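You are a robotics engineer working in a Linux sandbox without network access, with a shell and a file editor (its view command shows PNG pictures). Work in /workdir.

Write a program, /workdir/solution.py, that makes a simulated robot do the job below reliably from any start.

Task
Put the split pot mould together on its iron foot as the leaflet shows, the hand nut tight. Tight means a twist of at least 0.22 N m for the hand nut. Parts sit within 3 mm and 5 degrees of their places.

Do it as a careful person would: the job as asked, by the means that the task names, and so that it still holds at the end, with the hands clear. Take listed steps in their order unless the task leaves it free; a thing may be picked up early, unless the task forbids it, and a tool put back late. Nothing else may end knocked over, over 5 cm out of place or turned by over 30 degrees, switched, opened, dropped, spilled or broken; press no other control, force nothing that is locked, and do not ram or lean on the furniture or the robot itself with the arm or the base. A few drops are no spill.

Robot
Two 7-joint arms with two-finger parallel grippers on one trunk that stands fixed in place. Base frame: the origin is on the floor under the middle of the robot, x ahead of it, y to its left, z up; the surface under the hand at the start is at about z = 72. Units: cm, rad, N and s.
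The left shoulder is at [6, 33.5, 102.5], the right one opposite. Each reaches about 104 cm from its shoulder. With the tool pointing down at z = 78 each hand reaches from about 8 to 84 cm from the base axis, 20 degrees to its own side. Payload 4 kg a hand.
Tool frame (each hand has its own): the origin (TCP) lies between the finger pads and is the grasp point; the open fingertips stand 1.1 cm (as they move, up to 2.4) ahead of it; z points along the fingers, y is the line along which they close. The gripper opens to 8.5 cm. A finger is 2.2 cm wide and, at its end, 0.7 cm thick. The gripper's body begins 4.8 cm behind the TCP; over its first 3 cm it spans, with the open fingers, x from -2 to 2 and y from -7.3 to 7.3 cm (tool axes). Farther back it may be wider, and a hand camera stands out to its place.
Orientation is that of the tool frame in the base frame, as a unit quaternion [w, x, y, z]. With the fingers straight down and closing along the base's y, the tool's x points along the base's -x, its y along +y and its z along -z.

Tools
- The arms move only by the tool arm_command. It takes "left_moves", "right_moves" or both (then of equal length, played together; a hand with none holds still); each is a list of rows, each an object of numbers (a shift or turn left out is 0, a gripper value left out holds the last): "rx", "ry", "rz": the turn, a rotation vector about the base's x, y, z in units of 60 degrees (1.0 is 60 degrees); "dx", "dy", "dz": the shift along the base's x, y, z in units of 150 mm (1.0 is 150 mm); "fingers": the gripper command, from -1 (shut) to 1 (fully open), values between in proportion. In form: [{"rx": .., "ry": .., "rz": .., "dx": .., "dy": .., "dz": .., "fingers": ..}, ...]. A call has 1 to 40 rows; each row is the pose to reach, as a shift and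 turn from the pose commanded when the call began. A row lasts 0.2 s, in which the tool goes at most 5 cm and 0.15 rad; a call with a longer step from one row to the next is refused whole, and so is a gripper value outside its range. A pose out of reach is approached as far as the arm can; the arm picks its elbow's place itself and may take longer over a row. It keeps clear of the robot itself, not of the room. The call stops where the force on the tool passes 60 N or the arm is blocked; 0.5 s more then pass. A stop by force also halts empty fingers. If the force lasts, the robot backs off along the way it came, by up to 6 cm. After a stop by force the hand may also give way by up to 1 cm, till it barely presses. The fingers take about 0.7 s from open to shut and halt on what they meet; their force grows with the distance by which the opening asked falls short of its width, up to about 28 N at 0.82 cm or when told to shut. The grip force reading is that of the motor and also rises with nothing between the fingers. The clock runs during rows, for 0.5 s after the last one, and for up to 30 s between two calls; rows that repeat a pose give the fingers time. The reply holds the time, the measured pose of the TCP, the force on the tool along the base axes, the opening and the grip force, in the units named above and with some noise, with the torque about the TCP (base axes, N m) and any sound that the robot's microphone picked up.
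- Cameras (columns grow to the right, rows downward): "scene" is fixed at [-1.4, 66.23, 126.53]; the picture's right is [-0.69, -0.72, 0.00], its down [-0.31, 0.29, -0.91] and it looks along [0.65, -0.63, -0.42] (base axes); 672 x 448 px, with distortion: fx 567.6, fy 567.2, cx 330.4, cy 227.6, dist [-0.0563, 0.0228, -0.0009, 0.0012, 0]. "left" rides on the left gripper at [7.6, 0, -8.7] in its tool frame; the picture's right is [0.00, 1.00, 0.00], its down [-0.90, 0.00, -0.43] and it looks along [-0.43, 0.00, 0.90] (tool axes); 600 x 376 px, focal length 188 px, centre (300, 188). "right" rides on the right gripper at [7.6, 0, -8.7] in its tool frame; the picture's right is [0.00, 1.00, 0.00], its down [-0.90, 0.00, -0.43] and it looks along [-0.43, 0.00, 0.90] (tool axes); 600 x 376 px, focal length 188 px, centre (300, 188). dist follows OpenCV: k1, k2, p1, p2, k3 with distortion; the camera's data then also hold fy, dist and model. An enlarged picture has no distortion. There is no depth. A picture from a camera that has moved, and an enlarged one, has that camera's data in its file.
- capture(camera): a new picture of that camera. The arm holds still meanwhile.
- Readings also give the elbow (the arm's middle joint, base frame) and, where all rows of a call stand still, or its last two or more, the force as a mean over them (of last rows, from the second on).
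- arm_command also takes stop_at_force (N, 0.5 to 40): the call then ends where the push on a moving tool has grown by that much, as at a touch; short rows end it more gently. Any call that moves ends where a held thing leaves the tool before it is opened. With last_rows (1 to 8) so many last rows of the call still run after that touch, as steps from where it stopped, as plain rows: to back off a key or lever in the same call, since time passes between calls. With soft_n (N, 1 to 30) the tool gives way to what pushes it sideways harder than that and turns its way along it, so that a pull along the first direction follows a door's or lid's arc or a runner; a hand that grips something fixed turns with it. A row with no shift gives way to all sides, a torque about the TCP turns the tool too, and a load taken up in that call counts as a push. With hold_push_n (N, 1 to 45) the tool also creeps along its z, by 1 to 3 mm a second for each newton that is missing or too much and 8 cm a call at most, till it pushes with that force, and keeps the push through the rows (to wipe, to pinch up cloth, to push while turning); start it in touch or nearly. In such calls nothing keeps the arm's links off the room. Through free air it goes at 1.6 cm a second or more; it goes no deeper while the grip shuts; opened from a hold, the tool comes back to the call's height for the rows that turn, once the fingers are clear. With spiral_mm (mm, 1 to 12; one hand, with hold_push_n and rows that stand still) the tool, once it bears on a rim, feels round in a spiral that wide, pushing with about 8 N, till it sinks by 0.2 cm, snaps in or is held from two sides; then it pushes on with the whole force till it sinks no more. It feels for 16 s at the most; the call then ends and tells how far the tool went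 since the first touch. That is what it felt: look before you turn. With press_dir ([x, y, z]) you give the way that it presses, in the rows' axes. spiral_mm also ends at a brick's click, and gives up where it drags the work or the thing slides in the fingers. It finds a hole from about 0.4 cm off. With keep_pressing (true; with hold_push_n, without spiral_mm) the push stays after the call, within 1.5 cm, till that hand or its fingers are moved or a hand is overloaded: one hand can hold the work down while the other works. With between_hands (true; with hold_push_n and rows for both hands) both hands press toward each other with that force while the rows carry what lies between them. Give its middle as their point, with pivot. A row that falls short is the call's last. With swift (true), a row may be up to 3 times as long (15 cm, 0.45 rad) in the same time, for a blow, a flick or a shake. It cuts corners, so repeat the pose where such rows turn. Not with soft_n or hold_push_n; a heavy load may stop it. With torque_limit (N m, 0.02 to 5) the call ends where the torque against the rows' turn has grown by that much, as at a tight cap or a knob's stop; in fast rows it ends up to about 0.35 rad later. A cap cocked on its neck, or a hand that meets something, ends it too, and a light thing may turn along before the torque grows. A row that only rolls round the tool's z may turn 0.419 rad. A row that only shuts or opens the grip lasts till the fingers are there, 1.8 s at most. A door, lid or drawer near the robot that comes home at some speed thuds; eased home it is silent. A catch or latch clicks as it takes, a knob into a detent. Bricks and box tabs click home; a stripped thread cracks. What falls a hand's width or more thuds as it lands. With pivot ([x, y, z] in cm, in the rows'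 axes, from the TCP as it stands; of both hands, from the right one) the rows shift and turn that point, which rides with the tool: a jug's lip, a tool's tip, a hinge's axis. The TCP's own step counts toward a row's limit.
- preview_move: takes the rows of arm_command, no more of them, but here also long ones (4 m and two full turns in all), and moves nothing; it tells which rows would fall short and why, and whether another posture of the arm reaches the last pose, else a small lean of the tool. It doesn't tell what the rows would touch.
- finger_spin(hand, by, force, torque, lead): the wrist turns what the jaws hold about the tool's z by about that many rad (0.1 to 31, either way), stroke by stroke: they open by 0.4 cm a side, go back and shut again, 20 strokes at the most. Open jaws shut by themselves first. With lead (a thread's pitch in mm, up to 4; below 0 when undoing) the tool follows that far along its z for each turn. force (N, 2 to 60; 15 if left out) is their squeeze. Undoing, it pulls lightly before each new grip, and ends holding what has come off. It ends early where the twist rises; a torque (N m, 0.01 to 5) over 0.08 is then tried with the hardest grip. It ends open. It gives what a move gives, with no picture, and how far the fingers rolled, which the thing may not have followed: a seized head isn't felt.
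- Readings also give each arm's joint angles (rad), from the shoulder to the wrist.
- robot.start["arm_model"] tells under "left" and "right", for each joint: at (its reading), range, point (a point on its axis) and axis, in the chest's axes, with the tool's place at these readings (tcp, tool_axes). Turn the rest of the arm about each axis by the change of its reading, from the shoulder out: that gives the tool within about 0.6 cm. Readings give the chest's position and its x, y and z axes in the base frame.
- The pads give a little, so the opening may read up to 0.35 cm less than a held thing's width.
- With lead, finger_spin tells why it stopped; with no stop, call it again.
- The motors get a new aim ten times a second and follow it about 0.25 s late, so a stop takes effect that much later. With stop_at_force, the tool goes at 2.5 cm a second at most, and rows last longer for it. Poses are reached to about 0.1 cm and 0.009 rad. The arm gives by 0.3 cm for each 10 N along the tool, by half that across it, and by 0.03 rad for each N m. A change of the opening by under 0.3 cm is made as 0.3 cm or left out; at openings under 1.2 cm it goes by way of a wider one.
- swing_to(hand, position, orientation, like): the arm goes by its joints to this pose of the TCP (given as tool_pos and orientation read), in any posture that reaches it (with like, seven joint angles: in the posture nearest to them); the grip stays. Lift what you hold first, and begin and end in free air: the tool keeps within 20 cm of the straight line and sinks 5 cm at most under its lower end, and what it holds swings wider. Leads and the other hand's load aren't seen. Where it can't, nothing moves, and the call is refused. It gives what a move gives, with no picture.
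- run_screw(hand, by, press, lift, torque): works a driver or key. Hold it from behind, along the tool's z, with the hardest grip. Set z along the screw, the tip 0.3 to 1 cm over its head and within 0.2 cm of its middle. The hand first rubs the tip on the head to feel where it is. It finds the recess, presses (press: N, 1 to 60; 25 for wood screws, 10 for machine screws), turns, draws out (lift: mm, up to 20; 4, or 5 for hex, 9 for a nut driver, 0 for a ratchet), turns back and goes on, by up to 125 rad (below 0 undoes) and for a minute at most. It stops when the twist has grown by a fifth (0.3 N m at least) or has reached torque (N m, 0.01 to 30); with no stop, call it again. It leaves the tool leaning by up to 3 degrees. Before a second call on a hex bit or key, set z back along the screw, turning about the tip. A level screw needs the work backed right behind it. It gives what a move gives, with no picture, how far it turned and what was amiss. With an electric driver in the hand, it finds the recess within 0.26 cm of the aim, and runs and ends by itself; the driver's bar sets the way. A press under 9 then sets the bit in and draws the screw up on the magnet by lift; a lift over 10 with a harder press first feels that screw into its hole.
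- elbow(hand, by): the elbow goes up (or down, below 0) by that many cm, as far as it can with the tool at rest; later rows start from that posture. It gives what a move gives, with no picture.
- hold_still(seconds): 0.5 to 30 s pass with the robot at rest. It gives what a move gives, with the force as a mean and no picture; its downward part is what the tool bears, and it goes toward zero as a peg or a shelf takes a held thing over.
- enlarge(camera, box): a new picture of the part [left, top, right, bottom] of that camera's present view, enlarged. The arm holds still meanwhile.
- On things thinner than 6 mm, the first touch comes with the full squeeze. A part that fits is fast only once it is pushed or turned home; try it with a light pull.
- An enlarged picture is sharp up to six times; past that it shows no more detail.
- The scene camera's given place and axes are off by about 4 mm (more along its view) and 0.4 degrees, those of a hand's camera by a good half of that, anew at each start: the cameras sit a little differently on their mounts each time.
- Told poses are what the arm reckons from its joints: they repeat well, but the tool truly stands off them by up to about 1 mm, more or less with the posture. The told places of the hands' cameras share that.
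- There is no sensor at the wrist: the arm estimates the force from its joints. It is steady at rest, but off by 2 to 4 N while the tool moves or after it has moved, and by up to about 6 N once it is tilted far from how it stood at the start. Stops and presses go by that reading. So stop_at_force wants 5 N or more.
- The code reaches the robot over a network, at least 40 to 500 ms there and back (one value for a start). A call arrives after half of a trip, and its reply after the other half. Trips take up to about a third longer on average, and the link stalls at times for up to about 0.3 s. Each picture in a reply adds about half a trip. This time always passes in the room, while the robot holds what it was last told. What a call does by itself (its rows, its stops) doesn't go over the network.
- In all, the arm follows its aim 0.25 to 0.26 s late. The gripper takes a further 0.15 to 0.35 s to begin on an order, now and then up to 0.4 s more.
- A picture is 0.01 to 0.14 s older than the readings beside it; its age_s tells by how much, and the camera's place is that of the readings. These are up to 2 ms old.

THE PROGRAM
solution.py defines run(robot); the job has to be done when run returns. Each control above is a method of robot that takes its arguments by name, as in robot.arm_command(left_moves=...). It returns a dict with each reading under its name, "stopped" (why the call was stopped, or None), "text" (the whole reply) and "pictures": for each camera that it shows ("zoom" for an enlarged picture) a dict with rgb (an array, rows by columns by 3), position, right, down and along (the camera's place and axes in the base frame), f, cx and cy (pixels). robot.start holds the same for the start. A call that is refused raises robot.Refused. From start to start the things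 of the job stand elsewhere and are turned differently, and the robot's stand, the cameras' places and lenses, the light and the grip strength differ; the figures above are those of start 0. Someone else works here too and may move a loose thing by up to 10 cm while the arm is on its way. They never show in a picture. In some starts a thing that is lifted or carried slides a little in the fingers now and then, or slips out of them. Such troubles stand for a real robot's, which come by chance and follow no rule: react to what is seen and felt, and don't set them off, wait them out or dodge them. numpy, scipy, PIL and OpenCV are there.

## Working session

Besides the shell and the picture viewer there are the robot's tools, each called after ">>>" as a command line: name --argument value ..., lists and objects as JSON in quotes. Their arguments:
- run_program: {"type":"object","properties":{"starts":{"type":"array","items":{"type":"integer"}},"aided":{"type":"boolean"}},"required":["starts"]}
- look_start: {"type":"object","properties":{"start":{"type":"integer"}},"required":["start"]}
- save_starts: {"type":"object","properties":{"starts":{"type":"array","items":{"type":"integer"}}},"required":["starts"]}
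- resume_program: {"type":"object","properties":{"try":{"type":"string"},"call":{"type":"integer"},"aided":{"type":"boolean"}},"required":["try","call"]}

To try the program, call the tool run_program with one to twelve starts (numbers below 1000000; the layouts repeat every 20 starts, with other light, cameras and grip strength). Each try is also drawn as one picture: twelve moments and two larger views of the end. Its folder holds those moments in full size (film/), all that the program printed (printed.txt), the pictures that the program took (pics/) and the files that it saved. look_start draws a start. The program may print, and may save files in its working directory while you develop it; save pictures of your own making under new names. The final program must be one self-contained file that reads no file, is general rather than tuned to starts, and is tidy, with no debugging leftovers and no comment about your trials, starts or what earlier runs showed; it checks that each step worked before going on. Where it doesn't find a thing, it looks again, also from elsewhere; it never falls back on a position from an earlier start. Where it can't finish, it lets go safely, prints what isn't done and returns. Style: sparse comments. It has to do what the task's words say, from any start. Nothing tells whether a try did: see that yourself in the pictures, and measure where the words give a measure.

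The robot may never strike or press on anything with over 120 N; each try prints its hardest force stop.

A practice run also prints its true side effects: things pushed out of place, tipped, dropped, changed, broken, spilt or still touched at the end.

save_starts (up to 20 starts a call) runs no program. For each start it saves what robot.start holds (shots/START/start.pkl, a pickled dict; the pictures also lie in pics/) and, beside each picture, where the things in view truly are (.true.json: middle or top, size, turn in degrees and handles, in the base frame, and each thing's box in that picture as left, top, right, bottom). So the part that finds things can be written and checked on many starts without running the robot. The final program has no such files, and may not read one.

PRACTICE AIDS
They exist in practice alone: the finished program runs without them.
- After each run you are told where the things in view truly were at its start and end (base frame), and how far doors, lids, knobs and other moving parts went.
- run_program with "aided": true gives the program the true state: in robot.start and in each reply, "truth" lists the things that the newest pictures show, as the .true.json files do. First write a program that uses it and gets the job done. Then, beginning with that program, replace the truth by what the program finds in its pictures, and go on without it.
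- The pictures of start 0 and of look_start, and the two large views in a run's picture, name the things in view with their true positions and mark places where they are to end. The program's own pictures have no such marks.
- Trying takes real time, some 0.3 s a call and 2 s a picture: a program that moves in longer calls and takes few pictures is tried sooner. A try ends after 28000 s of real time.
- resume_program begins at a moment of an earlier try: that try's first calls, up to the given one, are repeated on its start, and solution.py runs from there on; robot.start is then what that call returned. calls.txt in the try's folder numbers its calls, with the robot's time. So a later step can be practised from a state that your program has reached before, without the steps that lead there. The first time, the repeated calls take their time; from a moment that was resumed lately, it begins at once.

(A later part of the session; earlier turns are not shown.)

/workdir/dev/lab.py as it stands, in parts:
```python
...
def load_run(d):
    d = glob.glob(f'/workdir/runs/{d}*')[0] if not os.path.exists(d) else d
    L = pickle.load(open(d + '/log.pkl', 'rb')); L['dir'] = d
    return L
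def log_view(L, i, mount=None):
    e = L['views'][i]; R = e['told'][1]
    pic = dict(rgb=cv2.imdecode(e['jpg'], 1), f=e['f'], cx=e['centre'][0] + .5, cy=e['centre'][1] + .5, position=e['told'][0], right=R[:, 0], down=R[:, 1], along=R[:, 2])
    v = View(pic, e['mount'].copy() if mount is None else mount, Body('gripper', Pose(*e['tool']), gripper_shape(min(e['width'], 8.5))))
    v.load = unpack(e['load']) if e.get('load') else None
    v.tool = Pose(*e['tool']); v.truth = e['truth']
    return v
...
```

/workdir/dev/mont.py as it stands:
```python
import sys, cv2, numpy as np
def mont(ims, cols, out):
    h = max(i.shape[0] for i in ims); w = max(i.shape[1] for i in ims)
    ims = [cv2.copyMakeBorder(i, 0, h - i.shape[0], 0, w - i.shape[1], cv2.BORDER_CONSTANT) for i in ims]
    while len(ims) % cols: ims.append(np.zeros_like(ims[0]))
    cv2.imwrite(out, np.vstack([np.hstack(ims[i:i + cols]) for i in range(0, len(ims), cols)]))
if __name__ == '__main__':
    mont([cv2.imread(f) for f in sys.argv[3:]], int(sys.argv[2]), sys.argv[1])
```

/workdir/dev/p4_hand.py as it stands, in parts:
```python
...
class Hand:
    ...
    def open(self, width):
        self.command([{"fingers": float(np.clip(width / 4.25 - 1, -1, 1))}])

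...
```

```bash
cd /workdir/runs; cat > /tmp/brief.sh <<'E'
#!/bin/sh
grep -v "^\[[0-9]* [0-9]*s\]    cmd.*[0-9] $\|TEXT\|^      [a-z]* \[\|fit/calibrate\|> plan\|> check_load\|> sight\|> insert\|> release\|fit/identify\|fit/<listcomp>\|fit/find_foot" $1/dev.txt | cut -c1-${2:-200}
E
chmod +x /tmp/brief.sh; /tmp/brief.sh 016_start4 260 | sed -n 1,60p
```

```text
[0 0s] > survey
[11 21s] < survey cpu 12.4 leaflet [65.84 20.64 72.  ] yaw 0.8 lean 0.0
[11 21s] > add core
[11 21s] < plan cpu 0.3 right core [32.12 -6.65 72.  ] yaw 29.5 lean 0.0 top True centre [0.  0.  4.4] z [ 0.  0. -1.] y [ 1. -0.  0.] tilt 0.00 wind 1.05 slack 13.3
[11 21s] > calibrate right
[23 54s] fit/<genexpr>/calibrate v[4] foot [45.6  -2.54 71.96] yaw 77.0 lean 0.1 support 0.98 | true [45.5, -2.5] z[72.0, 83.6] yaw -12.0 tilt 0
[23 54s] fit/<genexpr>/calibrate v[5] foot [45.6  -2.54 71.96] yaw 76.9 lean 0.1 support 0.94 | true [45.5, -2.5] z[72.0, 83.6] yaw -12.0 tilt 0
[23 54s] fit/<genexpr>/calibrate v[6] foot [45.6  -2.54 71.96] yaw 77.0 lean 0.1 support 0.96 | true [45.5, -2.5] z[72.0, 83.6] yaw -12.0 tilt 0
[23 54s] fit/<genexpr>/calibrate v[7] foot [45.6  -2.54 71.96] yaw 77.0 lean 0.1 support 0.98 | true [45.5, -2.5] z[72.0, 83.6] yaw -12.0 tilt 0
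[23 54s] fit/<genexpr>/calibrate v[8] foot [45.6  -2.54 71.96] yaw 76.9 lean 0.1 support 0.94 | true [45.5, -2.5] z[72.0, 83.6] yaw -12.0 tilt 0
[23 54s] fit/<genexpr>/calibrate v[9] foot [45.6  -2.54 71.96] yaw 77.0 lean 0.1 support 0.96 | true [45.5, -2.5] z[72.0, 83.6] yaw -12.0 tilt 0
[23 54s] < calibrate cpu 1.0 mount [-0.218, 0.282, 0.216] [1.6, 2.5, 2.3] table 71.96
[23 54s] < plan cpu 0.0 right core [32.12 -6.65 71.96] yaw 29.5 lean 0.0 top True centre [0.  0.  4.4] z [ 0.  0. -1.] y [ 1. -0.  0.] tilt 0.00 wind 1.05 slack 13.2
[25 60s] fit/measure/pick v[10] core [32.51 -6.73 71.99] yaw 29.6 lean 0.1 support 0.94 | true [32.4, -6.7] z[72.0, 79.0] yaw 30.0 tilt 0
[25 60s] > grasp right
[32 71s] fit/check_load/g v[11] core [32.45 -6.73 84.82] yaw 29.8 lean 0.1 support 0.89 | true [32.4, -6.7] z[84.8, 91.8] yaw 30.0 tilt 0
[32 71s] < check_load cpu 0.1 load [0.04, 0.017, 6.52] axis [0.002, 0.003, -1.0] x [0.001, 1.0, 0.003]
[32 71s] SABOTAGE core
[34 74s]    cmd1 r  [32.55 -6.8  87.85] F [ 0.   1.8 -0.5] M [-0.31  0.09  0.  ] w 8.51 j7 0.38  heard=thud
[35 77s] TROUBLE in add dropped on purpose
[35 77s] > survey
[45 99s] search narrow [34.13  0.99 71.96] yaw -30.8 lean 0.0 0.59
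[45 99s] search narrow [ 33.45 -15.12  71.96] yaw 7.7 lean 0.0 0.39
[45 99s] search wide [35.51 36.55 71.96] yaw -41.7 lean 0.0 0.62
[45 99s] search wide [49.15 15.85 71.96] yaw 112.6 lean 0.0 0.64
[45 99s] search plate [35.3  14.79 71.96] yaw 13.0 lean 0.0 0.71
[45 99s] search nut [58.66 26.48 71.96] yaw 16.6 lean 0.0 0.65
[45 99s] sighting core [45.6  -2.67 73.56] yaw 10.0 lean 0.0 0.00
[45 99s] sighting core [34.09 -8.69 74.36] yaw -95.5 lean 90.0 0.59
[45 99s] sighting core [34.12 -8.58 74.36] yaw -137.6 lean 90.0 0.56
[45 99s] sighting core [ 65.12 -10.5   74.36] yaw 150.0 lean 90.0 0.13
[45 99s] sighting core [34.09 -8.68 74.36] yaw -86.7 lean 90.0 0.59
[45 99s] sighting core [38.55 53.53 71.96] yaw 88.6 lean 0.0 0.12
[45 99s] sighting core [ 65.36 -10.57  74.43] yaw 174.5 lean 90.0 0.13
[45 99s] > inspect
[53 128s] < inspect cpu 4.3 suspect core [34.09 -8.69 74.36] yaw -95.5 lean 90.0 -> core [34.15 -8.65 74.49] yaw 115.1 lean 90.1 up [ 1. -0. -0.] | true [32.3, -5.7] z[72.0, 76.8] yaw 31.0 tilt 90
[53 128s] < survey cpu 18.1 leaflet [65.84 20.64 72.  ] yaw 0.8 lean 0.0
[53 128s] > add core
[53 128s] < plan cpu 0.5 right core [34.15 -8.65 74.49] yaw 115.1 lean 90.1 top False centre [0.  0.  1.5] z [-1.  0. -0.] y [0. 1. 0.] tilt 0.00 wind 1.11 slack 13.2
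[54 139s] > calibrate left
[66 161s] fit/<genexpr>/calibrate v[20] foot [45.61 -2.53 71.9 ] yaw 77.8 lean 0.1 support 0.98 | true [45.5, -2.5] z[72.0, 83.6] yaw -12.0 tilt 0
[66 161s] fit/<genexpr>/calibrate v[21] foot [45.61 -2.54 71.9 ] yaw 77.9 lean 0.1 support 0.92 | true [45.5, -2.5] z[72.0, 83.6] yaw -12.0 tilt 0
[66 161s] fit/<genexpr>/calibrate v[22] foot [45.61 -2.53 71.9 ] yaw 77.8 lean 0.1 support 0.99 | true [45.5, -2.5] z[72.0, 83.6] yaw -12.0 tilt 0
[66 161s] fit/<genexpr>/calibrate v[23] foot [45.61 -2.53 71.9 ] yaw 77.8 lean 0.1 support 0.98 | true [45.5, -2.5] z[72.0, 83.6] yaw -12.0 tilt 0
[66 161s] fit/<genexpr>/calibrate v[24] foot [45.61 -2.53 71.9 ] yaw 77.8 lean 0.1 support 0.90 | true [45.5, -2.5] z[72.0, 83.6] yaw -12.0 tilt 0
[66 161s] fit/<genexpr>/calibrate v[25] foot [45.62 -2.53 71.9 ] yaw 77.8 lean 0.1 support 0.96 | true [45.5, -2.5] z[72.0, 83.6] yaw -12.0 tilt 0
[66 161s] < calibrate cpu 1.0 mount [-0.112, -0.067, -0.262] [-4.5, 0.1, 0.0] table 71.90
[66 161s] < plan cpu 0.2 right core [34.15 -8.65 74.43] yaw 115.1 lean 90.1 top False centre [0.  0.  1.5] z [-1.  0. -0.] y [0. 1. 0.] tilt 0.00 wind 1.11 slack 13.2
[69 172s] fit/measure/pick v[26] core [34.15 -8.68 74.46] yaw 147.7 lean 90.3 support 0.90 | true [32.3, -5.7] z[72.0, 76.8] yaw 31.0 tilt 90
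[69 172s] > grasp right
[76 183s] fit/check_load/g v[27] core [34.12 -8.71 87.19] yaw 169.4 lean 90.3 support 0.92 | true [32.2, -5.7] z[84.7, 89.5] yaw 31.0 tilt 90
[76 183s] < check_load cpu 0.1 load [-1.476, 0.026, 1.097] axis [1.0, -0.002, 0.003] x [0.003, -0.004, -1.0]
[76 183s] > pass_over right
[78 195s]    swing_to r {'position': [47.97752272062068, -18.211302531670068, 106.24335313005118], 'orientation': [-0.2725877645288145, 0.6533905573301, 0.6517852813658569, 0.2719423417121278], 'like': [0, 0.4, -0.3, 1.4, 0.1, 1.4, 0.0]} [ 48.02 -18.18 106.27]
[79 204s]    swing_to l {'position': [47.99968107218084, 23.09308567596027, 114.02410331770582], 'orientation': [0.2705661649475434, 0.6550069816746149, 0.6520873856665886, -0.2693359348427224], 'like': [0, 0.4, -0.3, 1.4, 0.1, 1.4, 0.0]} [ 47.96  23.11 114.01
[82 208s] fit/check_load/g v[28] core [ 47.95  -2.5  104.36] yaw -90.8 lean 44.7 support 0.90 | true [47.8, 0.0] z[102.7, 111.1] yaw 0.0 tilt 45
[82 208s] < check_load cpu 0.1 load [-1.479, 0.034, 1.111] axis [1.0, -0.003, 0.0] x [0.0, -0.007, -1.0]
[82 208s] > grasp left
[89 224s]    swing_to r {'position': [44.0, -46.0, 105.90289861031485], 'orientation': [0.0, 0.6051864057360395, 0.7960837985490558, 0.0], 'like': [0, 0.4, -0.3, 1.4, 0.1, 1.4, 1.9157654313446013]} [ 44.   -46.02 105.95] F [-1.7  1.   0.5] M [-0.15 -0.1  -0.04
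[90 227s] REFUSED swing_to it found no way there; nothing moved
```

View /workdir/runs/016_start4/film.png

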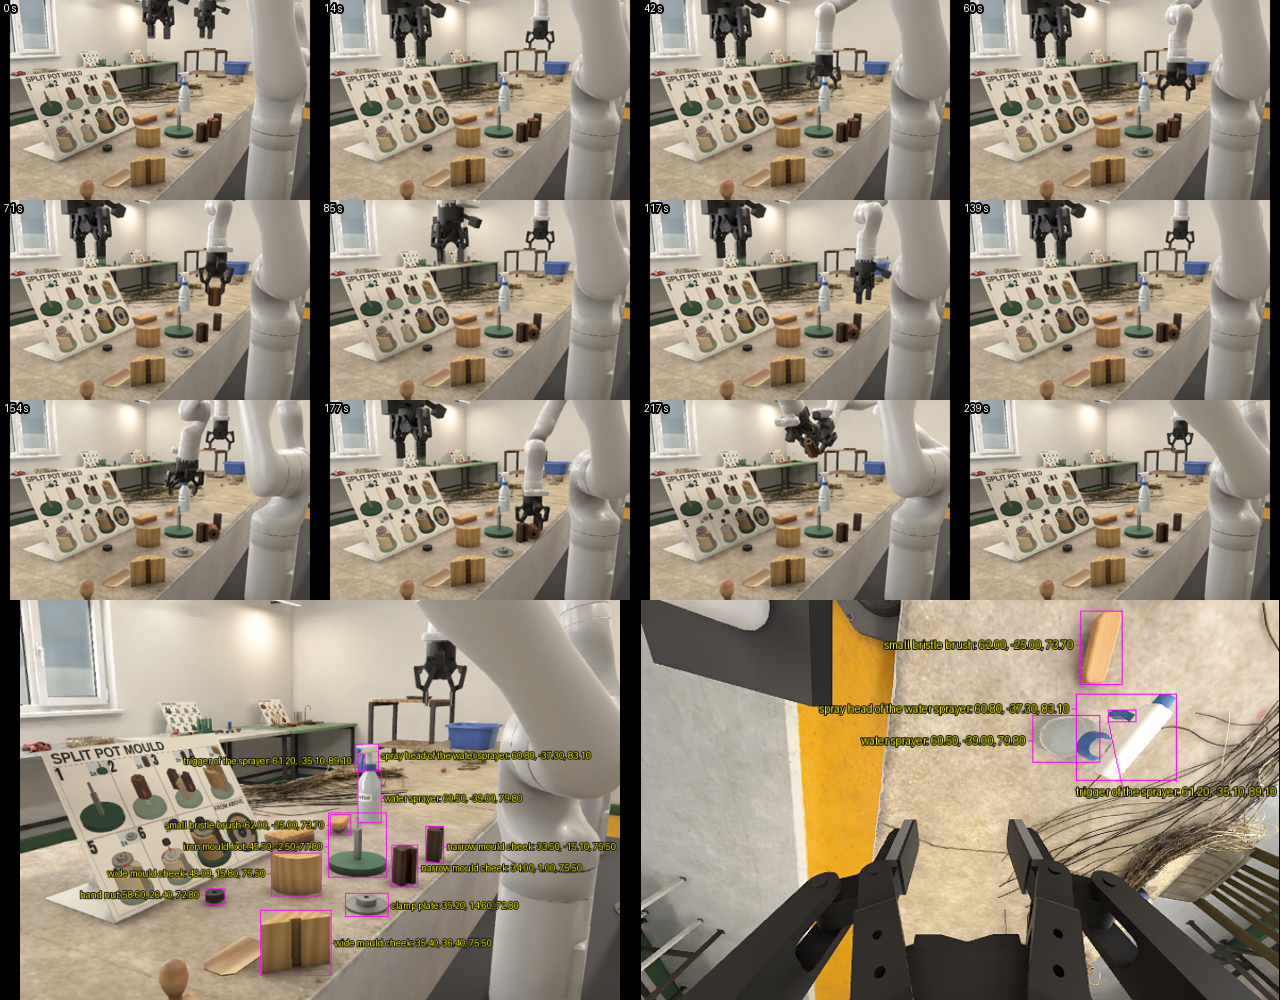

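```bash
cd /workdir/dev; python - <<'E'
exec(open('lab.py').read())
for r in ('016_start4','016_start9'):
    L=load_run(r); prev=None
    for n,(name,kw,rep) in enumerate(L['calls']):
        if name=='swing_to':
            h=kw['hand']; print(r,n,h,np.round(prev[h+'_joint angles'],2),'->',np.round(rep[h+'_joint angles'],2),np.round(kw['position']),round(rep['time']-prev['time']))
        if 'left_joint angles' in rep: prev=rep
    if r.endswith('4'):
        for n in (89,90): print(n,L['calls'][n][2].get('left_joint angles'),L['calls'][n][2].get('left_tool_pos'))
E
/tmp/brief.sh ../runs/016_start9 210 | grep -v "genexpr\|search\|sighting\|< check_load\|swing_to\|< survey\|> survey\|> grasp\|> inspect\|< sight\|measure/sight" | sed -n 1,90p
```

```text
016_start4 77 right [ 0.12  0.24  0.58  1.57 -0.13  1.37  2.32] -> [-0.92  1.09 -1.8   1.65  0.51  1.16  0.82] [ 48. -18. 106.] 7
016_start4 78 left [-0.73  0.26 -0.52  1.55  0.14  1.36  2.03] -> [ 0.13  0.34  0.58  1.48 -0.88  1.75 -1.1 ] [ 48.  23. 114.] 10
016_start4 88 right [-1.    1.08 -1.89  1.51  0.47  1.36  0.87] -> [-0.35  0.23 -0.01  1.55  0.    1.36  2.17] [ 44. -46. 106.] 6
89 [0.094, 0.335, 0.56, 1.48, -0.871, 1.749, -1.082] [47.96, 24.0, 113.98]
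90 [0.103, 0.319, 0.585, 1.346, -0.892, 1.859, -1.19] [47.94, 23.95, 118.97]
016_start9 1 right [ 1.87 -0.55  1.68  1.59  0.55  1.5   1.63] -> [-0.3   0.22  0.04  1.56 -0.    1.36  2.18] [ 44. -46. 106.] 6
016_start9 169 right [ 0.04  0.23  0.47  1.57 -0.1   1.36  2.29] -> [-0.9   0.62 -1.17  1.67 -0.26  1.07  1.54] [ 48. -18. 106.] 5
016_start9 170 left [-0.49  0.23 -0.2   1.56  0.04  1.35  2.13] -> [-0.69  0.37 -0.58  1.46 -0.59  1.49  0.23] [ 48.  23. 114.] 6
016_start9 180 right [-1.    0.59 -1.18  1.51 -0.26  1.31  1.56] -> [-0.34  0.23  0.    1.55 -0.01  1.36  2.18] [ 44. -46. 106.] 4
016_start9 182 left [-0.71  0.37 -0.6   1.45 -0.57  1.5   0.22] -> [-0.36  0.23 -0.04  1.55  0.01  1.37  2.16] [ 44.  46. 106.] 7
016_start9 252 left [-0.99  0.34 -0.9   1.54  0.26  1.38  1.91] -> [ 2.23 -1.23  1.08  1.75  0.71  1.26  2.1 ] [ 46.  17. 108.] 10
016_start9 253 right [-0.33  0.22 -0.01  1.56  0.01  1.35  2.17] -> [-0.59  0.39 -0.44  1.38 -0.61  1.56 -0.01] [ 50. -24. 115.] 7
016_start9 263 left [ 2.13 -1.22  0.98  1.6   0.63  1.48  2.21] -> [-0.3   0.22  0.04  1.56 -0.01  1.36  2.18] [ 44.  46. 106.] 7
016_start9 265 right [-0.59  0.38 -0.45  1.39 -0.61  1.54 -0.02] -> [-0.36  0.23 -0.03  1.55  0.01  1.36  2.16] [ 44. -46. 106.] 7
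[12 29s] > add core
[12 29s] < plan cpu 0.3 right core [35.16 -6.85 72.  ] yaw 10.0 lean 0.0 top True centre [0.  0.  4.4] z [ 0.  0. -1.] y [ 1. -0.  0.] tilt 0.00 wind 0.77 slack 14.3
[12 29s] > calibrate right
[24 60s] < calibrate cpu 1.0 mount [0.097, 0.081, 0.46] [-2.4, 0.8, 0.1] table 71.97
[24 60s] < plan cpu 0.0 right core [35.16 -6.85 71.97] yaw 10.0 lean 0.0 top True centre [0.  0.  4.4] z [ 0.  0. -1.] y [-0. -1.  0.] tilt 0.00 wind -0.80 slack 14.3
[26 64s] fit/measure/pick v[10] core [35.59 -6.86 71.97] yaw 98.9 lean 0.1 support 0.90 | true [35.6, -6.8] z[72.0, 79.0] yaw 9.0 tilt 0
[33 76s] fit/check_load/g v[11] core [35.63 -6.87 84.89] yaw 8.9 lean 0.2 support 0.89 | true [35.7, -6.8] z[84.8, 91.8] yaw 9.0 tilt 0
[33 76s] SABOTAGE core
[36 82s] TROUBLE in add dropped on purpose
[54 139s] < inspect cpu 29.8 suspect core [ 37.58 -15.95  78.97] yaw -150.0 lean 180.0 -> core [ 37.63 -15.91  72.07] yaw 30.1 lean 0.5 up [-0.01  0.    1.  ] | true [37.6, -15.9] z[72.0, 79.0] yaw 30.0 tilt 18
[54 139s] > add core
[54 139s] < plan cpu 0.0 right core [ 37.63 -15.91  72.07] yaw 30.1 lean 0.5 top True centre [0.  0.  4.4] z [ 0.  0. -1.] y [-0. -1.  0.] tilt 0.01 wind -0.21 slack 11.4
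[56 173s] fit/measure/pick v[20] core [ 37.63 -15.93  71.98] yaw 30.4 lean 0.1 support 0.88 | true [37.6, -15.9] z[72.0, 79.0] yaw 30.0 tilt 180
[61 182s] TROUBLE in grasp the fingers didn't close on the core
[61 182s] TROUBLE in add the fingers didn't close on the core
[79 238s] < inspect cpu 3.7 suspect core [40.44 -6.55 78.97] yaw -143.3 lean 180.0 -> core [40.83 -6.51 72.09] yaw 33.0 lean 0.4 up [-0.01  0.    1.  ] | true [40.8, -6.5] z[72.0, 79.0] yaw 33.0 tilt 180
[79 238s] > add core
[79 238s] < plan cpu 0.0 right core [40.83 -6.51 72.09] yaw 33.0 lean 0.4 top True centre [0.  0.  4.4] z [ 0.  0. -1.] y [-1.  0.  0.] tilt 0.01 wind -1.89 slack 19.0
[81 244s] fit/measure/pick v[29] core [40.82 -6.47 71.95] yaw 123.2 lean 0.1 support 0.89 | true [40.8, -6.5] z[72.0, 79.0] yaw 33.0 tilt 180
[88 256s] fit/check_load/g v[30] core [40.75 -6.5  84.71] yaw 33.2 lean 0.6 support 0.86 | true [40.8, -6.5] z[84.7, 91.7] yaw 33.0 tilt 180
[92 260s] fit/check_load/g v[32] core [ 49.33 -11.77  84.32] yaw 36.8 lean 0.5 support 0.88 | true [49.3, -11.8] z[84.3, 91.3] yaw 37.0 tilt 180
[93 270s]    cmd39 r {'stop_at_force': 7} [ 49.28 -11.75  80.3 ] F [ 0.8 -0.4  0.7] M [-0.2   0.16 -0.17] w 4.8 j7 -0.789 STOP stopped in row 39 (right hand): the force on the tool changed by as much as was ask
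[93 270s] < insert cpu 0.1 True left 0.07
[96 273s] fit/confirm/add v[33] core [ 49.26 -11.77  73.6 ] yaw 36.8 lean 0.1 support 0.88 | true [49.3, -11.8] z[73.6, 80.6] yaw 37.0 tilt 180
[96 273s] > add narrow
[96 273s] < plan cpu 0.6 right narrow [ 37.15 -28.8   71.97] yaw 175.4 lean 0.0 top True centre [-0.1  0.   4.4] z [ 0.  0. -1.] y [0. 1. 0.] tilt 0.00 wind -0.45 slack 6.8
[98 277s] fit/measure/pick v[34] narrow [ 37.58 -28.55  71.96] yaw 176.7 lean 0.0 support 0.97 | true [37.6, -28.5] z[72.0, 79.0] yaw 177.0 tilt 0
[105 288s] fit/check_load/g v[35] narrow [ 37.53 -28.66  84.8 ] yaw 177.0 lean 0.4 support 0.95 | true [37.6, -28.6] z[84.8, 91.8] yaw 177.0 tilt 0
[105 288s] SABOTAGE narrow
[108 295s] TROUBLE in add dropped on purpose
[126 346s] < inspect cpu 34.2 suspect narrow [ 47.31 -39.64  73.77] yaw -163.8 lean 90.0 -> narrow [ 47.32 -39.53  73.87] yaw -163.5 lean 89.9 up [0.01 1.   0.  ] | true [46.4, -36.1] z[72.0, 75.6] yaw -163.0 t
[126 346s] > add narrow
[126 346s] < plan cpu 0.0 right narrow [ 43.99 -26.94  71.97] yaw -44.6 lean 0.0 top True centre [-0.1  0.   4.4] z [ 0.  0. -1.] y [0. 1. 0.] tilt 0.00 wind 1.97 slack 13.6
[129 385s] fit/measure/pick v[44] narrow [ 44.54 -26.53  71.87] yaw -45.7 lean 0.2 support 0.97 | true [44.5, -26.5] z[72.0, 79.0] yaw -46.0 tilt 0
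[136 397s] fit/check_load/g v[45] narrow [ 44.55 -26.55  84.72] yaw -45.8 lean 0.1 support 0.97 | true [44.4, -26.5] z[84.8, 91.8] yaw -46.0 tilt 0
[141 402s] fit/check_load/g v[48] narrow [ 51.51 -14.69  84.3 ] yaw -53.0 lean 0.2 support 0.97 | true [51.4, -14.6] z[84.3, 91.4] yaw -53.0 tilt 0
[142 411s]    cmd40 r {'stop_at_force': 7} [ 51.35 -14.48  80.28] F [ 0.2 -0.7  3.5] M [-0.29  0.18  0.  ] w 3.6 j7 2.012 STOP stopped in row 40 (right hand): the force on the tool changed by as much as was ask
[142 411s] < insert cpu 0.1 True left 0.00
[145 415s] fit/confirm/add v[49] narrow [ 51.37 -14.5   73.63] yaw -53.1 lean 0.1 support 0.95 | true [51.3, -14.5] z[73.6, 80.6] yaw -53.0 tilt 0
[145 415s] > add narrow
[145 415s] < plan cpu 0.9 right narrow [ 47.32 -39.53  73.87] yaw -163.5 lean 89.9 top False centre [0.  0.  1.5] z [-0. -1. -0.] y [-1.  0.  0.] tilt 0.01 wind 1.75 slack 16.3
[146 420s] > calibrate left
[158 445s] < calibrate cpu 0.9 mount [-0.087, 0.131, 0.262] [-5.5, -1.6, -0.9] table 71.95
[158 445s] < plan cpu 0.1 right narrow [ 47.32 -39.53  73.85] yaw -163.5 lean 89.9 top False centre [0.  0.  1.5] z [-0. -1. -0.] y [-1.  0.  0.] tilt 0.01 wind 1.75 slack 16.3
[161 455s] fit/measure/pick v[56] narrow [ 47.4  -39.51  73.8 ] yaw -163.5 lean 90.3 support 0.94 | true [46.4, -36.1] z[72.0, 75.6] yaw -163.0 tilt 90
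[168 466s] fit/check_load/g v[57] narrow [ 47.3  -39.49  86.62] yaw -163.4 lean 90.6 support 0.94 | true [46.3, -36.1] z[84.8, 88.4] yaw -164.0 tilt 90
[168 466s] > pass_over right
[174 486s] fit/check_load/g v[58] narrow [ 47.99  -2.46 104.54] yaw 179.7 lean 45.3 support 0.93 | true [48.0, 0.1] z[103.2, 110.8] yaw 180.0 tilt 135
[184 510s] fit/check_load/g v[59] narrow [43.99 46.2  99.21] yaw 74.9 lean 0.2 support 0.97 | true [44.0, 46.1] z[99.2, 106.3] yaw 75.0 tilt 180
[189 518s] fit/check_load/g v[62] narrow [47.11 -8.79 84.29] yaw 126.6 lean 0.2 support 0.96 | true [47.1, -8.9] z[84.3, 91.3] yaw 127.0 tilt 180
[190 527s]    cmd40 l {'stop_at_force': 7} [47.29 -9.12 80.32] F [-1.3  0.3  1.5] M [ 0.19 -0.2   0.08] w 3.6 j7 0.089 STOP stopped in row 40 (left hand): the force on the tool changed by as much as was asked; 
[190 527s] < insert cpu 0.1 True left 0.04
[193 530s] fit/confirm/add v[63] narrow [47.22 -9.01 73.56] yaw 126.5 lean 0.3 support 0.95 | true [47.3, -9.1] z[73.6, 80.6] yaw 126.0 tilt 180
[193 530s] > add wide
[193 530s] < plan cpu 0.1 left wide [53.81 17.72 71.95] yaw 147.8 lean 0.0 top True centre [-0.03 -1.9   5.4 ] z [ 0.  0. -1.] y [-1.  0.  0.] tilt 0.00 wind -1.53 slack 22.1
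[195 536s] fit/measure/pick v[64] wide [54.14 17.6  71.96] yaw 148.2 lean 0.3 support 0.98 | true [54.2, 17.6] z[72.0, 79.0] yaw 148.0 tilt 0
[202 546s] fit/check_load/g v[65] wide [54.13 17.61 84.79] yaw 148.6 lean 0.3 support 0.96 | true [54.2, 17.6] z[84.8, 91.8] yaw 149.0 tilt 0
[202 546s] SABOTAGE wide
[205 553s] TROUBLE in add dropped on purpose
[224 609s] < inspect cpu 2.4 suspect wide [49.66 20.52 73.53] yaw 2.2 lean 90.0 -> wide [49.77 20.48 73.57] yaw 8.8 lean 89.7 up [-0.99 -0.1   0.01] | true [49.4, 24.0] z[71.5, 75.6] yaw 5.0 tilt 90
[224 609s] > add wide
[224 609s] < plan cpu 0.0 left wide [47.79  6.76 71.95] yaw -102.9 lean 0.0 top True centre [-0.03 -1.9   5.4 ] z [ 0.  0. -1.] y [1. 0. 0.] tilt 0.00 wind -0.60 slack 23.4
[226 616s] fit/measure/pick v[74] wide [48.24  6.72 71.98] yaw -102.7 lean 0.1 support 0.97 | true [48.2, 6.7] z[72.0, 79.0] yaw -103.0 tilt 0
[233 627s] fit/check_load/g v[75] wide [48.17  6.7  84.8 ] yaw -102.4 lean 0.2 support 0.94 | true [48.2, 6.7] z[84.8, 91.8] yaw -102.0 tilt 0
[238 633s] fit/check_load/g v[78] wide [ 46.35 -13.92  84.22] yaw -141.3 lean 2.2 support 0.96 | true [46.4, -14.1] z[84.0, 91.4] yaw -141.0 tilt 2
[239 641s]    cmd35 l {'stop_at_force': 7} [ 45.39 -12.04  82.96] F [-1.2 -0.7  1.5] M [ 0.3  -0.39  0.07] w 3.05 j7 -0.202 STOP stopped in row 35 (left hand): the force on the tool changed by as much as was as
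[239 641s] < insert cpu 0.1 True left 1.66
[242 644s] fit/confirm/add v[79] wide [ 46.51 -13.71  73.58] yaw -143.6 lean 0.3 support 0.97 | true [46.5, -13.7] z[73.6, 80.6] yaw -144.0 tilt 0
[242 644s] > add wide
[242 644s] < plan cpu 0.5 left wide [49.77 20.48 73.57] yaw 8.8 lean 89.7 top False centre [-0.15 -2.2   3.5 ] z [0.97 0.26 0.  ] y [ 0.  0. -1.] tilt 0.16 wind -0.54 slack 22.1
[244 650s] fit/measure/pick v[80] wide [49.76 20.48 73.55] yaw 3.4 lean 90.2 support 0.98 | true [49.4, 24.0] z[71.5, 75.6] yaw 5.0 tilt 90
[251 662s] fit/check_load/g v[81] wide [49.65 20.5  86.8 ] yaw 5.8 lean 89.9 support 0.95 | true [49.4, 24.0] z[84.8, 88.8] yaw 7.0 tilt 90
[251 662s] > pass_over left
[257 688s] fit/check_load/g v[82] wide [ 48.02   2.5  104.52] yaw -108.8 lean 45.0 support 0.98 | true [47.9, 0.0] z[102.7, 111.3] yaw -109.0 tilt 45
[267 716s] fit/check_load/g v[83] wide [ 44.56 -47.93  98.22] yaw 14.7 lean 0.1 support 0.92 | true [44.5, -47.9] z[98.2, 105.2] yaw 15.0 tilt 0
[272 723s] fit/check_load/g v[86] wide [52.24 -9.39 84.39] yaw 36.8 lean 0.2 support 0.93 | true [52.2, -9.4] z[84.3, 91.3] yaw 37.0 tilt 0
[273 732s]    cmd35 r {'stop_at_force': 7} [50.84 -8.14 82.93] F [1.7 1.6 3.7] M [-0.63  0.24 -0.23] w 3.07 j7 1.59 STOP stopped in row 35 (right hand): the force on the tool changed by as much as was asked; th
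[273 732s] < insert cpu 0.1 True left 1.69
[276 735s] fit/confirm/add v[87] wide [52.09 -9.67 73.63] yaw 37.1 lean 0.1 support 0.97 | true [52.0, -9.7] z[73.6, 80.6] yaw 37.0 tilt 0
[276 735s] > add plate
[276 735s] < plan cpu 1.0 left plate [35.54  3.9  71.95] yaw 13.4 lean 0.0 top True centre [0.  0.  0.7] z [ 0.  0. -1.] y [-0.87  0.5   0.  ] tilt 0.00 wind 0.83 slack 16.9
[279 745s] fit/measure/pick v[88] plate [36.04  3.89 72.06] yaw 12.6 lean 0.0 support 0.90 | true [36.1, 3.9] z[72.0, 73.7] yaw -100.0 tilt 0
[286 757s] fit/check_load/g v[89] plate [36.05  3.89 84.91] yaw 12.2 lean 0.2 support 0.98 | true [36.0, 3.9] z[84.8, 86.6] yaw -100.0 tilt 0
[286 757s] SABOTAGE plate
[296 782s] > set_down left
[299 795s]    cmd11 l {'stop_at_force': 6} [53.85 17.64 75.  ] F [-1.6 -0.3 -0.6] M [ 0.03 -0.44  0.06] w 3.31 j7 0.162 STOP stopped in row 10 (left hand): the force on the tool changed by as much as was asked;
[301 799s] > add plate
[301 799s] < plan cpu 0.0 left plate [53.81 17.72 71.95] yaw 102.6 lean 0.0 top True centre [0.  0.  0.7] z [ 0.  0. -1.] y [-0.87  0.5   0.  ] tilt 0.00 wind -0.26 slack 23.1
[303 801s] fit/measure/pick v[94] plate [53.78 17.65 72.08] yaw 102.2 lean 0.1 support 0.83 | true [53.8, 17.7] z[72.0, 73.7] yaw -7.0 tilt 0
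[309 811s]    cmd10 l  [53.82 17.68 87.87] F [-1.6 -0.2  1.1] M [ 0.16 -0.39  0.04] w 0.0 j7 0.122 STOP stopped in row 6 (left hand): the held thing left the tool; the commanded pose is now the measured one
```

```bash
cd /workdir/dev; grep "fit/identify\|fit/<listcomp>/identify" ../runs/016_start9/dev.txt | awk '{print $1,$4,$5,$6,$7,$8,$9,$10,$11,$12,$13,$14,$15,$16,$17}' | head -40; python - <<'E'
exec(open('lab.py').read())
L=load_run('016_start9')
ims=[log_view(L,n).rgb[...,::-1].copy() for n in (10,20,16,17,18,19)]
mont(ims,2,'/tmp/m.png')
ims=[log_view(L,n).rgb[...,::-1].copy() for n in (40,41,42,43,45,59,70,72)]
mont(ims,2,'/tmp/m2.png')
E
```

```text
[54 v[16, 17, 18, 19] core [ 39.58 -11.53 74.53] yaw 159.3 lean 91.6 support
[54 v[16, 17, 18, 19] core [ 36.56 -14.07 74.48] yaw 28.3 lean 90.5 support
[54 v[16, 17, 18, 19] core [ 40.21 -20.41 74.48] yaw 142.5 lean 90.5 support
[54 v[16, 17, 18, 19] core [ 37.68 -15.9 79.07] yaw -150.0 lean 179.6 support
[54 v[16, 17, 18, 19] core [ 37.63 -15.91 72.07] yaw 30.1 lean 0.5 support
[54 v[16, 17, 18, 19] core [ 37.7 -16.01 78.84] yaw 29.9 lean 140.3 support
[54 v[16, 17, 18, 19] core [ 39.92 -19.74 73.68] yaw -59.2 lean 40.1 support
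[54 v[16, 17, 18, 19] core [ 41.54 -17.78 73.59] yaw -62.7 lean 37.8 support
[54 v[16, 17, 18, 19] core [ 37.72 -16.01 78.76] yaw -59.7 lean 140.9 support
[54 v[16, 17, 18, 19] core [ 37.63 -15.87 79.2 ] yaw -59.6 lean 163.2
[54 v[16, 17, 18, 19] core [ 37.59 -15.89 79.33] yaw 29.6 lean 164.1 support
[54 v[16, 17, 18, 19] core [ 39.56 -16.07 72.59] yaw -60.3 lean 15.6 support
[54 v[16, 17, 18, 19] core [ 38.57 -17.65 72.49] yaw -59.4 lean 16.7 support
[79 v[25, 26, 27, 28] core [40.35 -5.4 74.49] yaw -94.3 lean 92.7 support 0.21
[79 v[25, 26, 27, 28] core [40.33 -9.1 74.34] yaw -39.3 lean 89.4 support 0.22
[79 v[25, 26, 27, 28] core [45.11 -3.22 74.61] yaw -44.3 lean 92.7 support 0.22
[79 v[25, 26, 27, 28] core [40.87 -6.49 79.09] yaw -147.0 lean 179.6 support 0.74
[79 v[25, 26, 27, 28] core [40.83 -6.51 72.09] yaw 33.0 lean 0.4 support 0.86
[126 v[40, 41, 42, 43] narrow [ 46.76 -37.14 72.33] yaw 15.3 lean 1.9 support
[126 v[40, 41, 42, 43] narrow [ 47.62 -39.42 73.71] yaw -149.3 lean 91.7 support
[126 v[40, 41, 42, 43] narrow [ 45.7 -32.74 73.82] yaw 12.7 lean 90.2 support
[126 v[40, 41, 42, 43] narrow [ 47.32 -39.53 73.87] yaw -163.5 lean 89.9 support
[126 v[40, 41, 42, 43] narrow [ 44.88 -32.97 74.05] yaw 18.8 lean 89.2 support
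[126 v[40, 41, 42, 43] narrow [ 47.09 -39.61 74.1 ] yaw 17.4 lean 88.6
[126 v[40, 41, 42, 43] narrow [ 45.57 -33.38 73.91] yaw -161.5 lean 70.0 support
[126 v[40, 41, 42, 43] narrow [ 45.14 -33.22 73.65] yaw -162.0 lean 78.9 support
[126 v[40, 41, 42, 43] narrow [ 45.65 -32.72 74.02] yaw -161.5 lean 90.1 support
[126 v[40, 41, 42, 43] narrow [ 47.33 -39.34 73.75] yaw -163.7 lean 82.0 support
[126 v[40, 41, 42, 43] narrow [ 47.05 -39.6 74. ] yaw -163.6 lean 89.5
[126 v[40, 41, 42, 43] narrow [ 45.33 -32.82 73.88] yaw -163.5 lean 90.1 support
[224 v[70, 71, 72, 73] wide [46.6 23.48 71.95] yaw 0.7 lean 2.9 support 0.29
[224 v[70, 71, 72, 73] wide [48.22 27.36 73.72] yaw 163.7 lean 88.5 support 0.43
[224 v[70, 71, 72, 73] wide [49.77 20.48 73.57] yaw 8.8 lean 89.7 support 0.91
[327 v[99, 100, 101, 102] plate [53.78 17.23 72.06] yaw -8.8 lean 0.2 support 0.96
[327 v[99, 100, 101, 102] plate [53.78 17.23 72.56] yaw -162.1 lean 179.8 support 0.93
[354 v[108, 109, 110, 111] plate [54.39 16.69 72.05] yaw 6.0 lean 0.3 support 0.96
[354 v[108, 109, 110, 111] plate [54.39 16.69 72.55] yaw -171.0 lean 179.6 support 0.93
```

View /tmp/m.png

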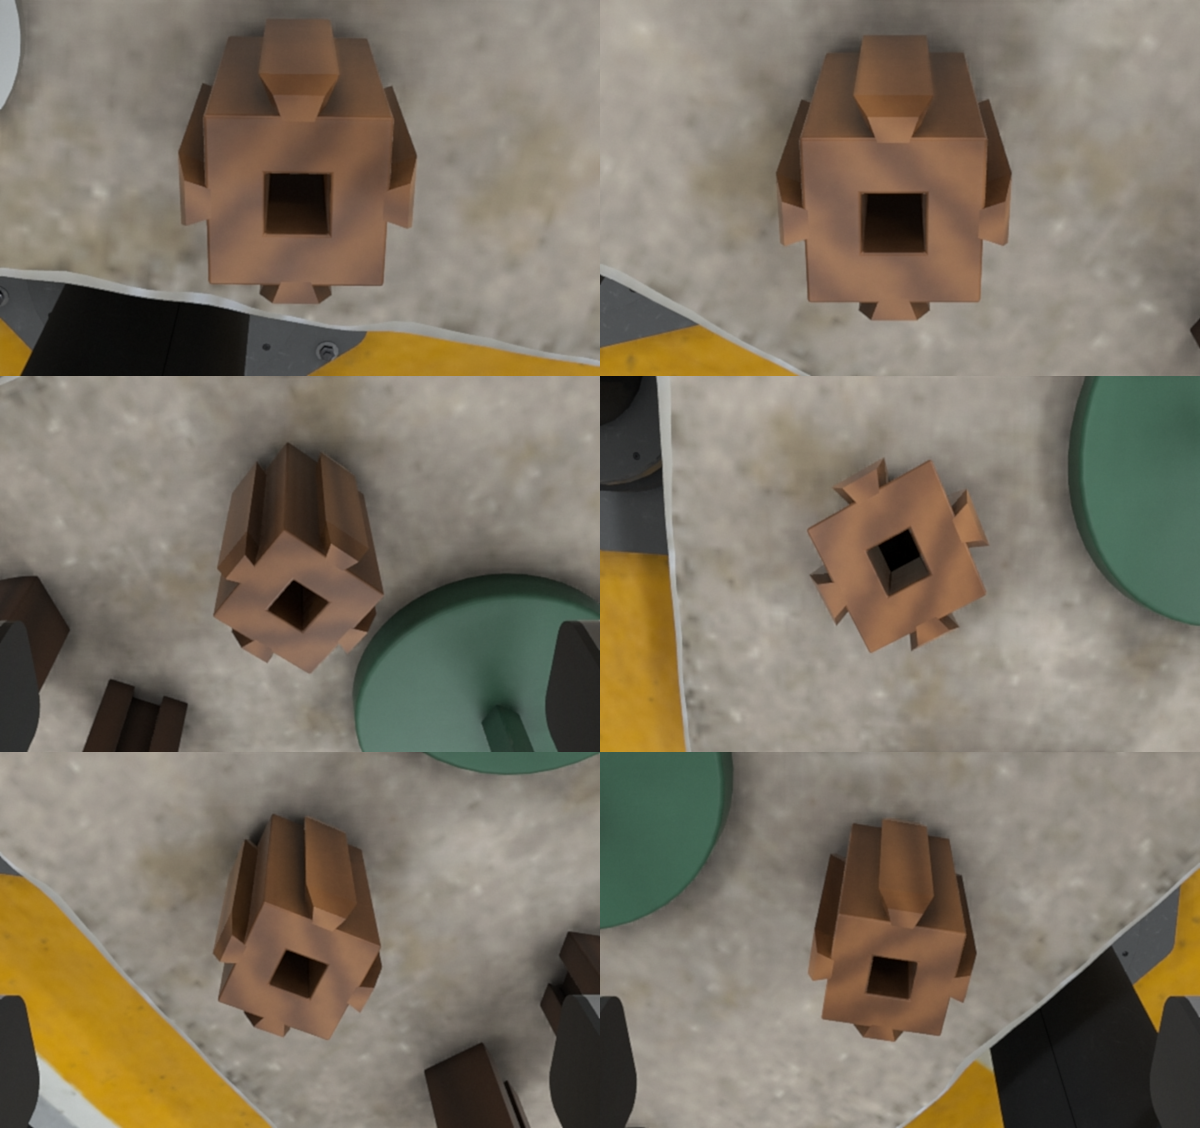

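View /tmp/m2.png

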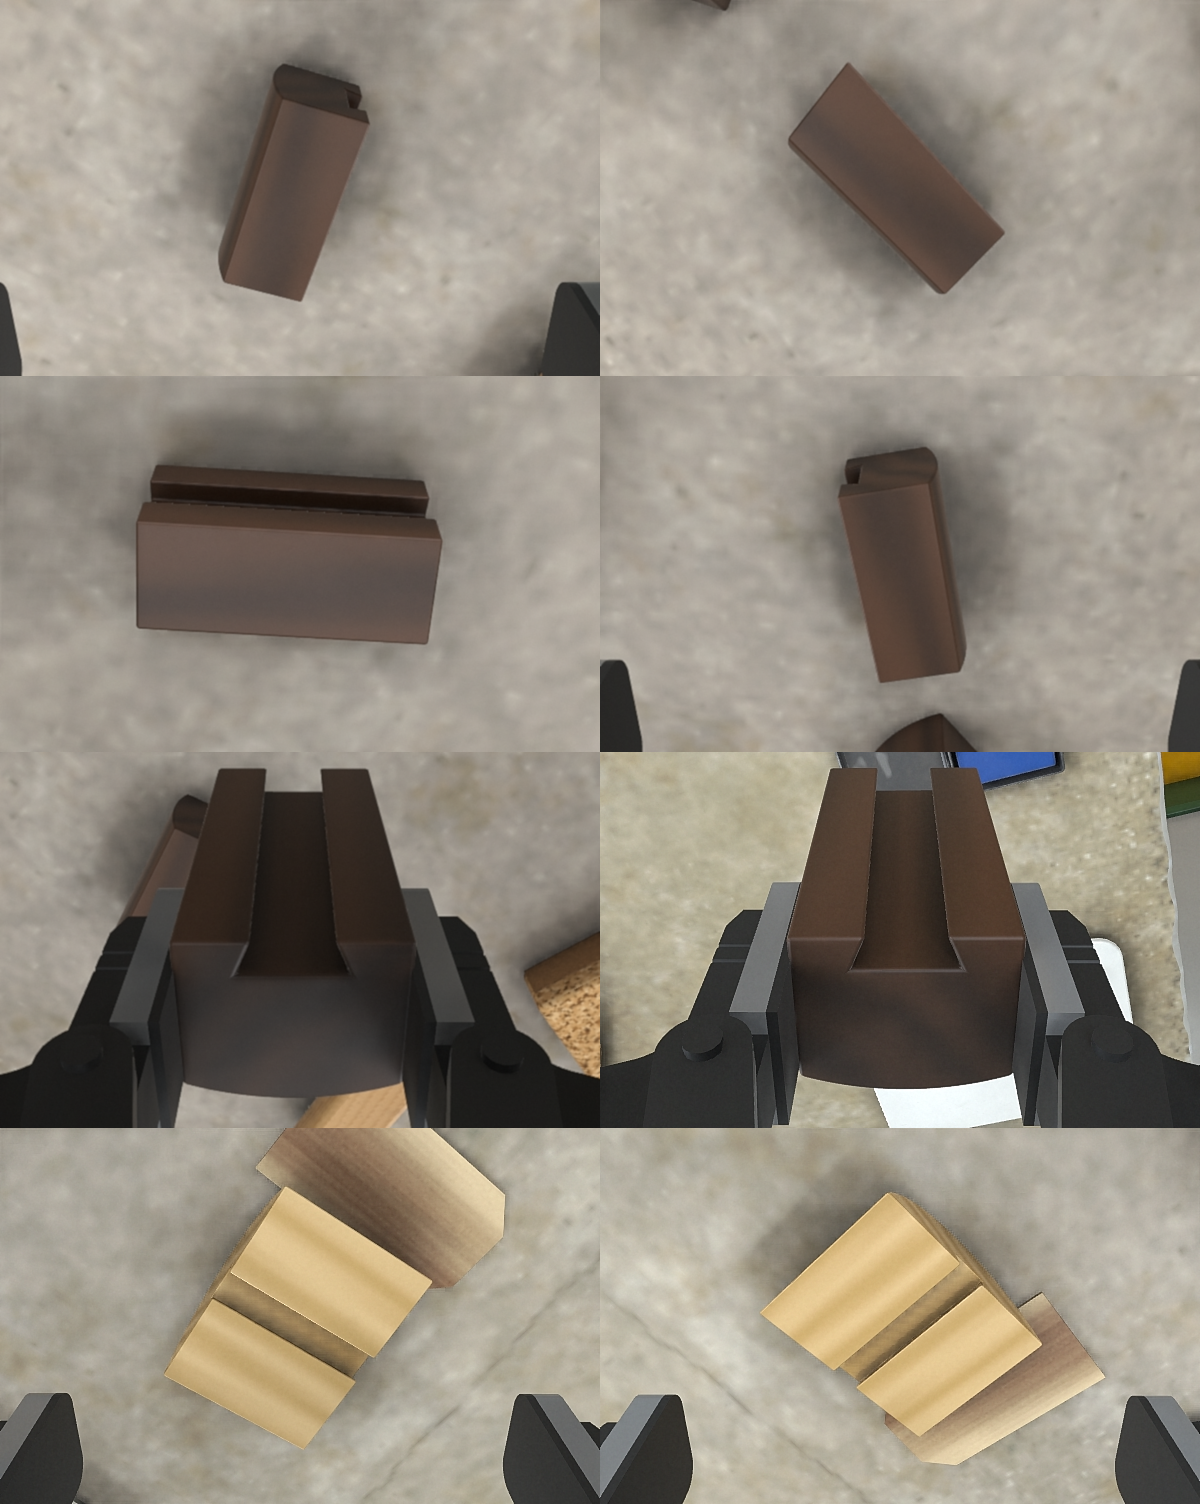

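```bash
cd /workdir/dev; python - <<'E'
exec(open('lab.py').read())
L=load_run('016_start4')
ims=[log_view(L,n).rgb[...,::-1].copy() for n in (16,18,26,27)]
mont(ims,2,'/tmp/m.png')
E
/tmp/brief.sh ../runs/016_start9 230 | grep -v "genexpr\|search\|sighting\|< check_load\|swing_to\|< survey\|> survey\|> grasp\|> inspect\|< sight\|measure/sight" | sed -n '84,200p' | grep -v "fit/check_load\|> add" | cut -c1-215
```

```text
[286 757s] SABOTAGE plate
[296 782s] > set_down left
[299 795s]    cmd11 l {'stop_at_force': 6} [53.85 17.64 75.  ] F [-1.6 -0.3 -0.6] M [ 0.03 -0.44  0.06] w 3.31 j7 0.162 STOP stopped in row 10 (left hand): the force on the tool changed by as much as was asked; the 
[301 799s] < plan cpu 0.0 left plate [53.81 17.72 71.95] yaw 102.6 lean 0.0 top True centre [0.  0.  0.7] z [ 0.  0. -1.] y [-0.87  0.5   0.  ] tilt 0.00 wind -0.26 slack 23.1
[303 801s] fit/measure/pick v[94] plate [53.78 17.65 72.08] yaw 102.2 lean 0.1 support 0.83 | true [53.8, 17.7] z[72.0, 73.7] yaw -7.0 tilt 0
[309 811s]    cmd10 l  [53.82 17.68 87.87] F [-1.6 -0.2  1.1] M [ 0.16 -0.39  0.04] w 0.0 j7 0.122 STOP stopped in row 6 (left hand): the held thing left the tool; the commanded pose is now the measured one
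[309 811s] TROUBLE in add the clamp plate slipped out of the fingers
[327 855s] < inspect cpu 0.6 suspect plate [53.77 17.25 71.95] yaw 2.6 lean 0.0 -> plate [53.78 17.23 72.06] yaw -8.8 lean 0.2 up [ 0. -0.  1.] | true [53.8, 17.2] z[72.0, 73.7] yaw -5.0 tilt 0
[327 855s] < plan cpu 0.0 left plate [53.78 17.23 72.06] yaw -8.8 lean 0.2 top True centre [0.  0.  0.7] z [ 0.  0. -1.] y [-0.87  0.5   0.  ] tilt 0.00 wind 1.68 slack 23.0
[330 863s] fit/measure/pick v[103] plate [53.76 17.23 72.06] yaw -8.7 lean 0.1 support 0.90 | true [53.8, 17.2] z[72.0, 73.7] yaw -5.0 tilt 0
[336 873s]    cmd10 l  [53.79 17.17 87.86] F [ 0.4 -0.6  1.9] M [ 0.16 -0.15  0.04] w 0.0 j7 1.789 STOP stopped in row 5 (left hand): the held thing left the tool; the commanded pose is now the measured one
[336 873s] TROUBLE in add the clamp plate slipped out of the fingers
[354 914s] < inspect cpu 0.6 suspect plate [54.41 16.69 71.95] yaw -4.8 lean 0.0 -> plate [54.39 16.69 72.05] yaw 6.0 lean 0.3 up [-0.01  0.    1.  ] | true [54.4, 16.7] z[72.0, 73.7] yaw -2.0 tilt 0
[354 914s] < plan cpu 0.0 left plate [54.39 16.69 72.05] yaw 6.0 lean 0.3 top True centre [0.  0.  0.7] z [ 0.  0. -1.] y [ 0.5  -0.87  0.  ] tilt 0.01 wind -1.20 slack 22.1
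[356 918s] fit/measure/pick v[112] plate [54.39 16.69 72.08] yaw 5.3 lean 0.2 support 0.82 | true [54.4, 16.7] z[72.0, 73.7] yaw -2.0 tilt 0
[369 940s]    cmd17 l {'stop_at_force': 7} [ 49.33 -11.78  83.73] F [-1.3  0.5  0. ] M [-0.05 -0.35  0.04] w 3.31 j7 -0.665 STOP stopped in row 17 (left hand): the force on the tool changed by as much as was asked; 
[369 940s] < insert cpu 0.1 True left 0.09
[372 943s] fit/confirm/add v[117] plate [ 49.32 -11.72  80.7 ] yaw -30.6 lean 0.1 support 0.86 | true [49.3, -11.7] z[80.6, 82.3] yaw -42.0 tilt 0
[372 943s] < plan cpu 0.3 left nut [33.7  17.87 71.95] yaw 18.6 lean 0.0 top True centre [0.   0.   0.35] z [ 0.  0. -1.] y [-0.97  0.26  0.  ] tilt 0.00 wind 0.75 slack 6.9
[374 948s] fit/measure/pick v[118] nut [34.2  17.85 72.05] yaw 18.5 lean 0.6 support 0.93 | true [34.2, 17.8] z[72.0, 73.7] yaw -161.0 tilt 0
[381 960s] SABOTAGE nut
[391 984s] > set_down left
[394 997s]    cmd11 l {'stop_at_force': 6} [33.6  17.94 74.7 ] F [-1.7 -0.1  2.7] M [-0.01 -0.49  0.19] w 3.17 j7 0.23 STOP stopped in row 10 (left hand): the force on the tool changed by as much as was asked; the c
[396 1001s] < plan cpu 0.0 left nut [33.7  17.87 71.95] yaw 63.5 lean 0.0 top True centre [0.   0.   0.35] z [ 0.  0. -1.] y [-0.71 -0.71  0.  ] tilt 0.00 wind -1.08 slack 6.9
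[398 1005s] fit/measure/pick v[124] nut [33.65 17.85 72.05] yaw 70.1 lean 0.8 support 0.93 | true [33.7, 17.9] z[72.0, 73.7] yaw -110.0 tilt 0
[411 1025s] < insert cpu 0.1 True left 0.80
[411 1025s] > screw left
[412 1076s]    finger_spin l {'by': 12.5, 'force': 15, 'torque': 0.15, 'lead': 1.25} [ 49.3  -11.67  85.19] F [-0.9 -1.   1.8] M [ 0.21 -0.43 -0.1 ] w 5.09 j7 1.768  fingers rolled=12.497 strokes=5
[413 1137s]    finger_spin l {'by': 12.5, 'force': 15, 'torque': 0.15, 'lead': 1.25} [ 49.28 -11.76  84.98] F [-2.4 -1.3  1.4] M [ 0.19 -0.72 -0.03] w 5.04 j7 1.698  fingers rolled=12.497 strokes=5
[414 1198s]    finger_spin l {'by': 12.5, 'force': 15, 'torque': 0.15, 'lead': 1.25} [ 49.27 -11.75  84.62] F [-1.2  0.7  1.7] M [-0.05 -0.34  0.  ] w 5.09 j7 1.623  fingers rolled=12.497 strokes=5
[415 1210s]    finger_spin l {'by': 12.5, 'force': 15, 'torque': 0.15, 'lead': 1.25} [ 49.27 -11.75  84.66] F [-1.1 -0.7  1.2] M [ 0.23 -0.35 -0.16] w 4.97 j7 1.728 STOP the twist at the wrist rose to the torque ask
[416 1223s]    finger_spin l {'by': 1.2, 'force': 15, 'torque': 0.36, 'lead': 1.25} [ 49.26 -11.74  84.67] F [-0.7 -0.8  1.2] M [ 0.3  -0.45  0.07] w 4.73 j7 1.92 STOP the twist at the wrist rose to the torque asked
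[419 1226s] fit/confirm/add v[129] nut [ 49.32 -11.72  82.31] yaw 59.0 lean 0.6 support 0.91 | true [49.3, -11.8] z[82.3, 84.0] yaw -151.0 tilt 0
[419 1226s] > leave
[420 1232s] cpu 147.81320003
```

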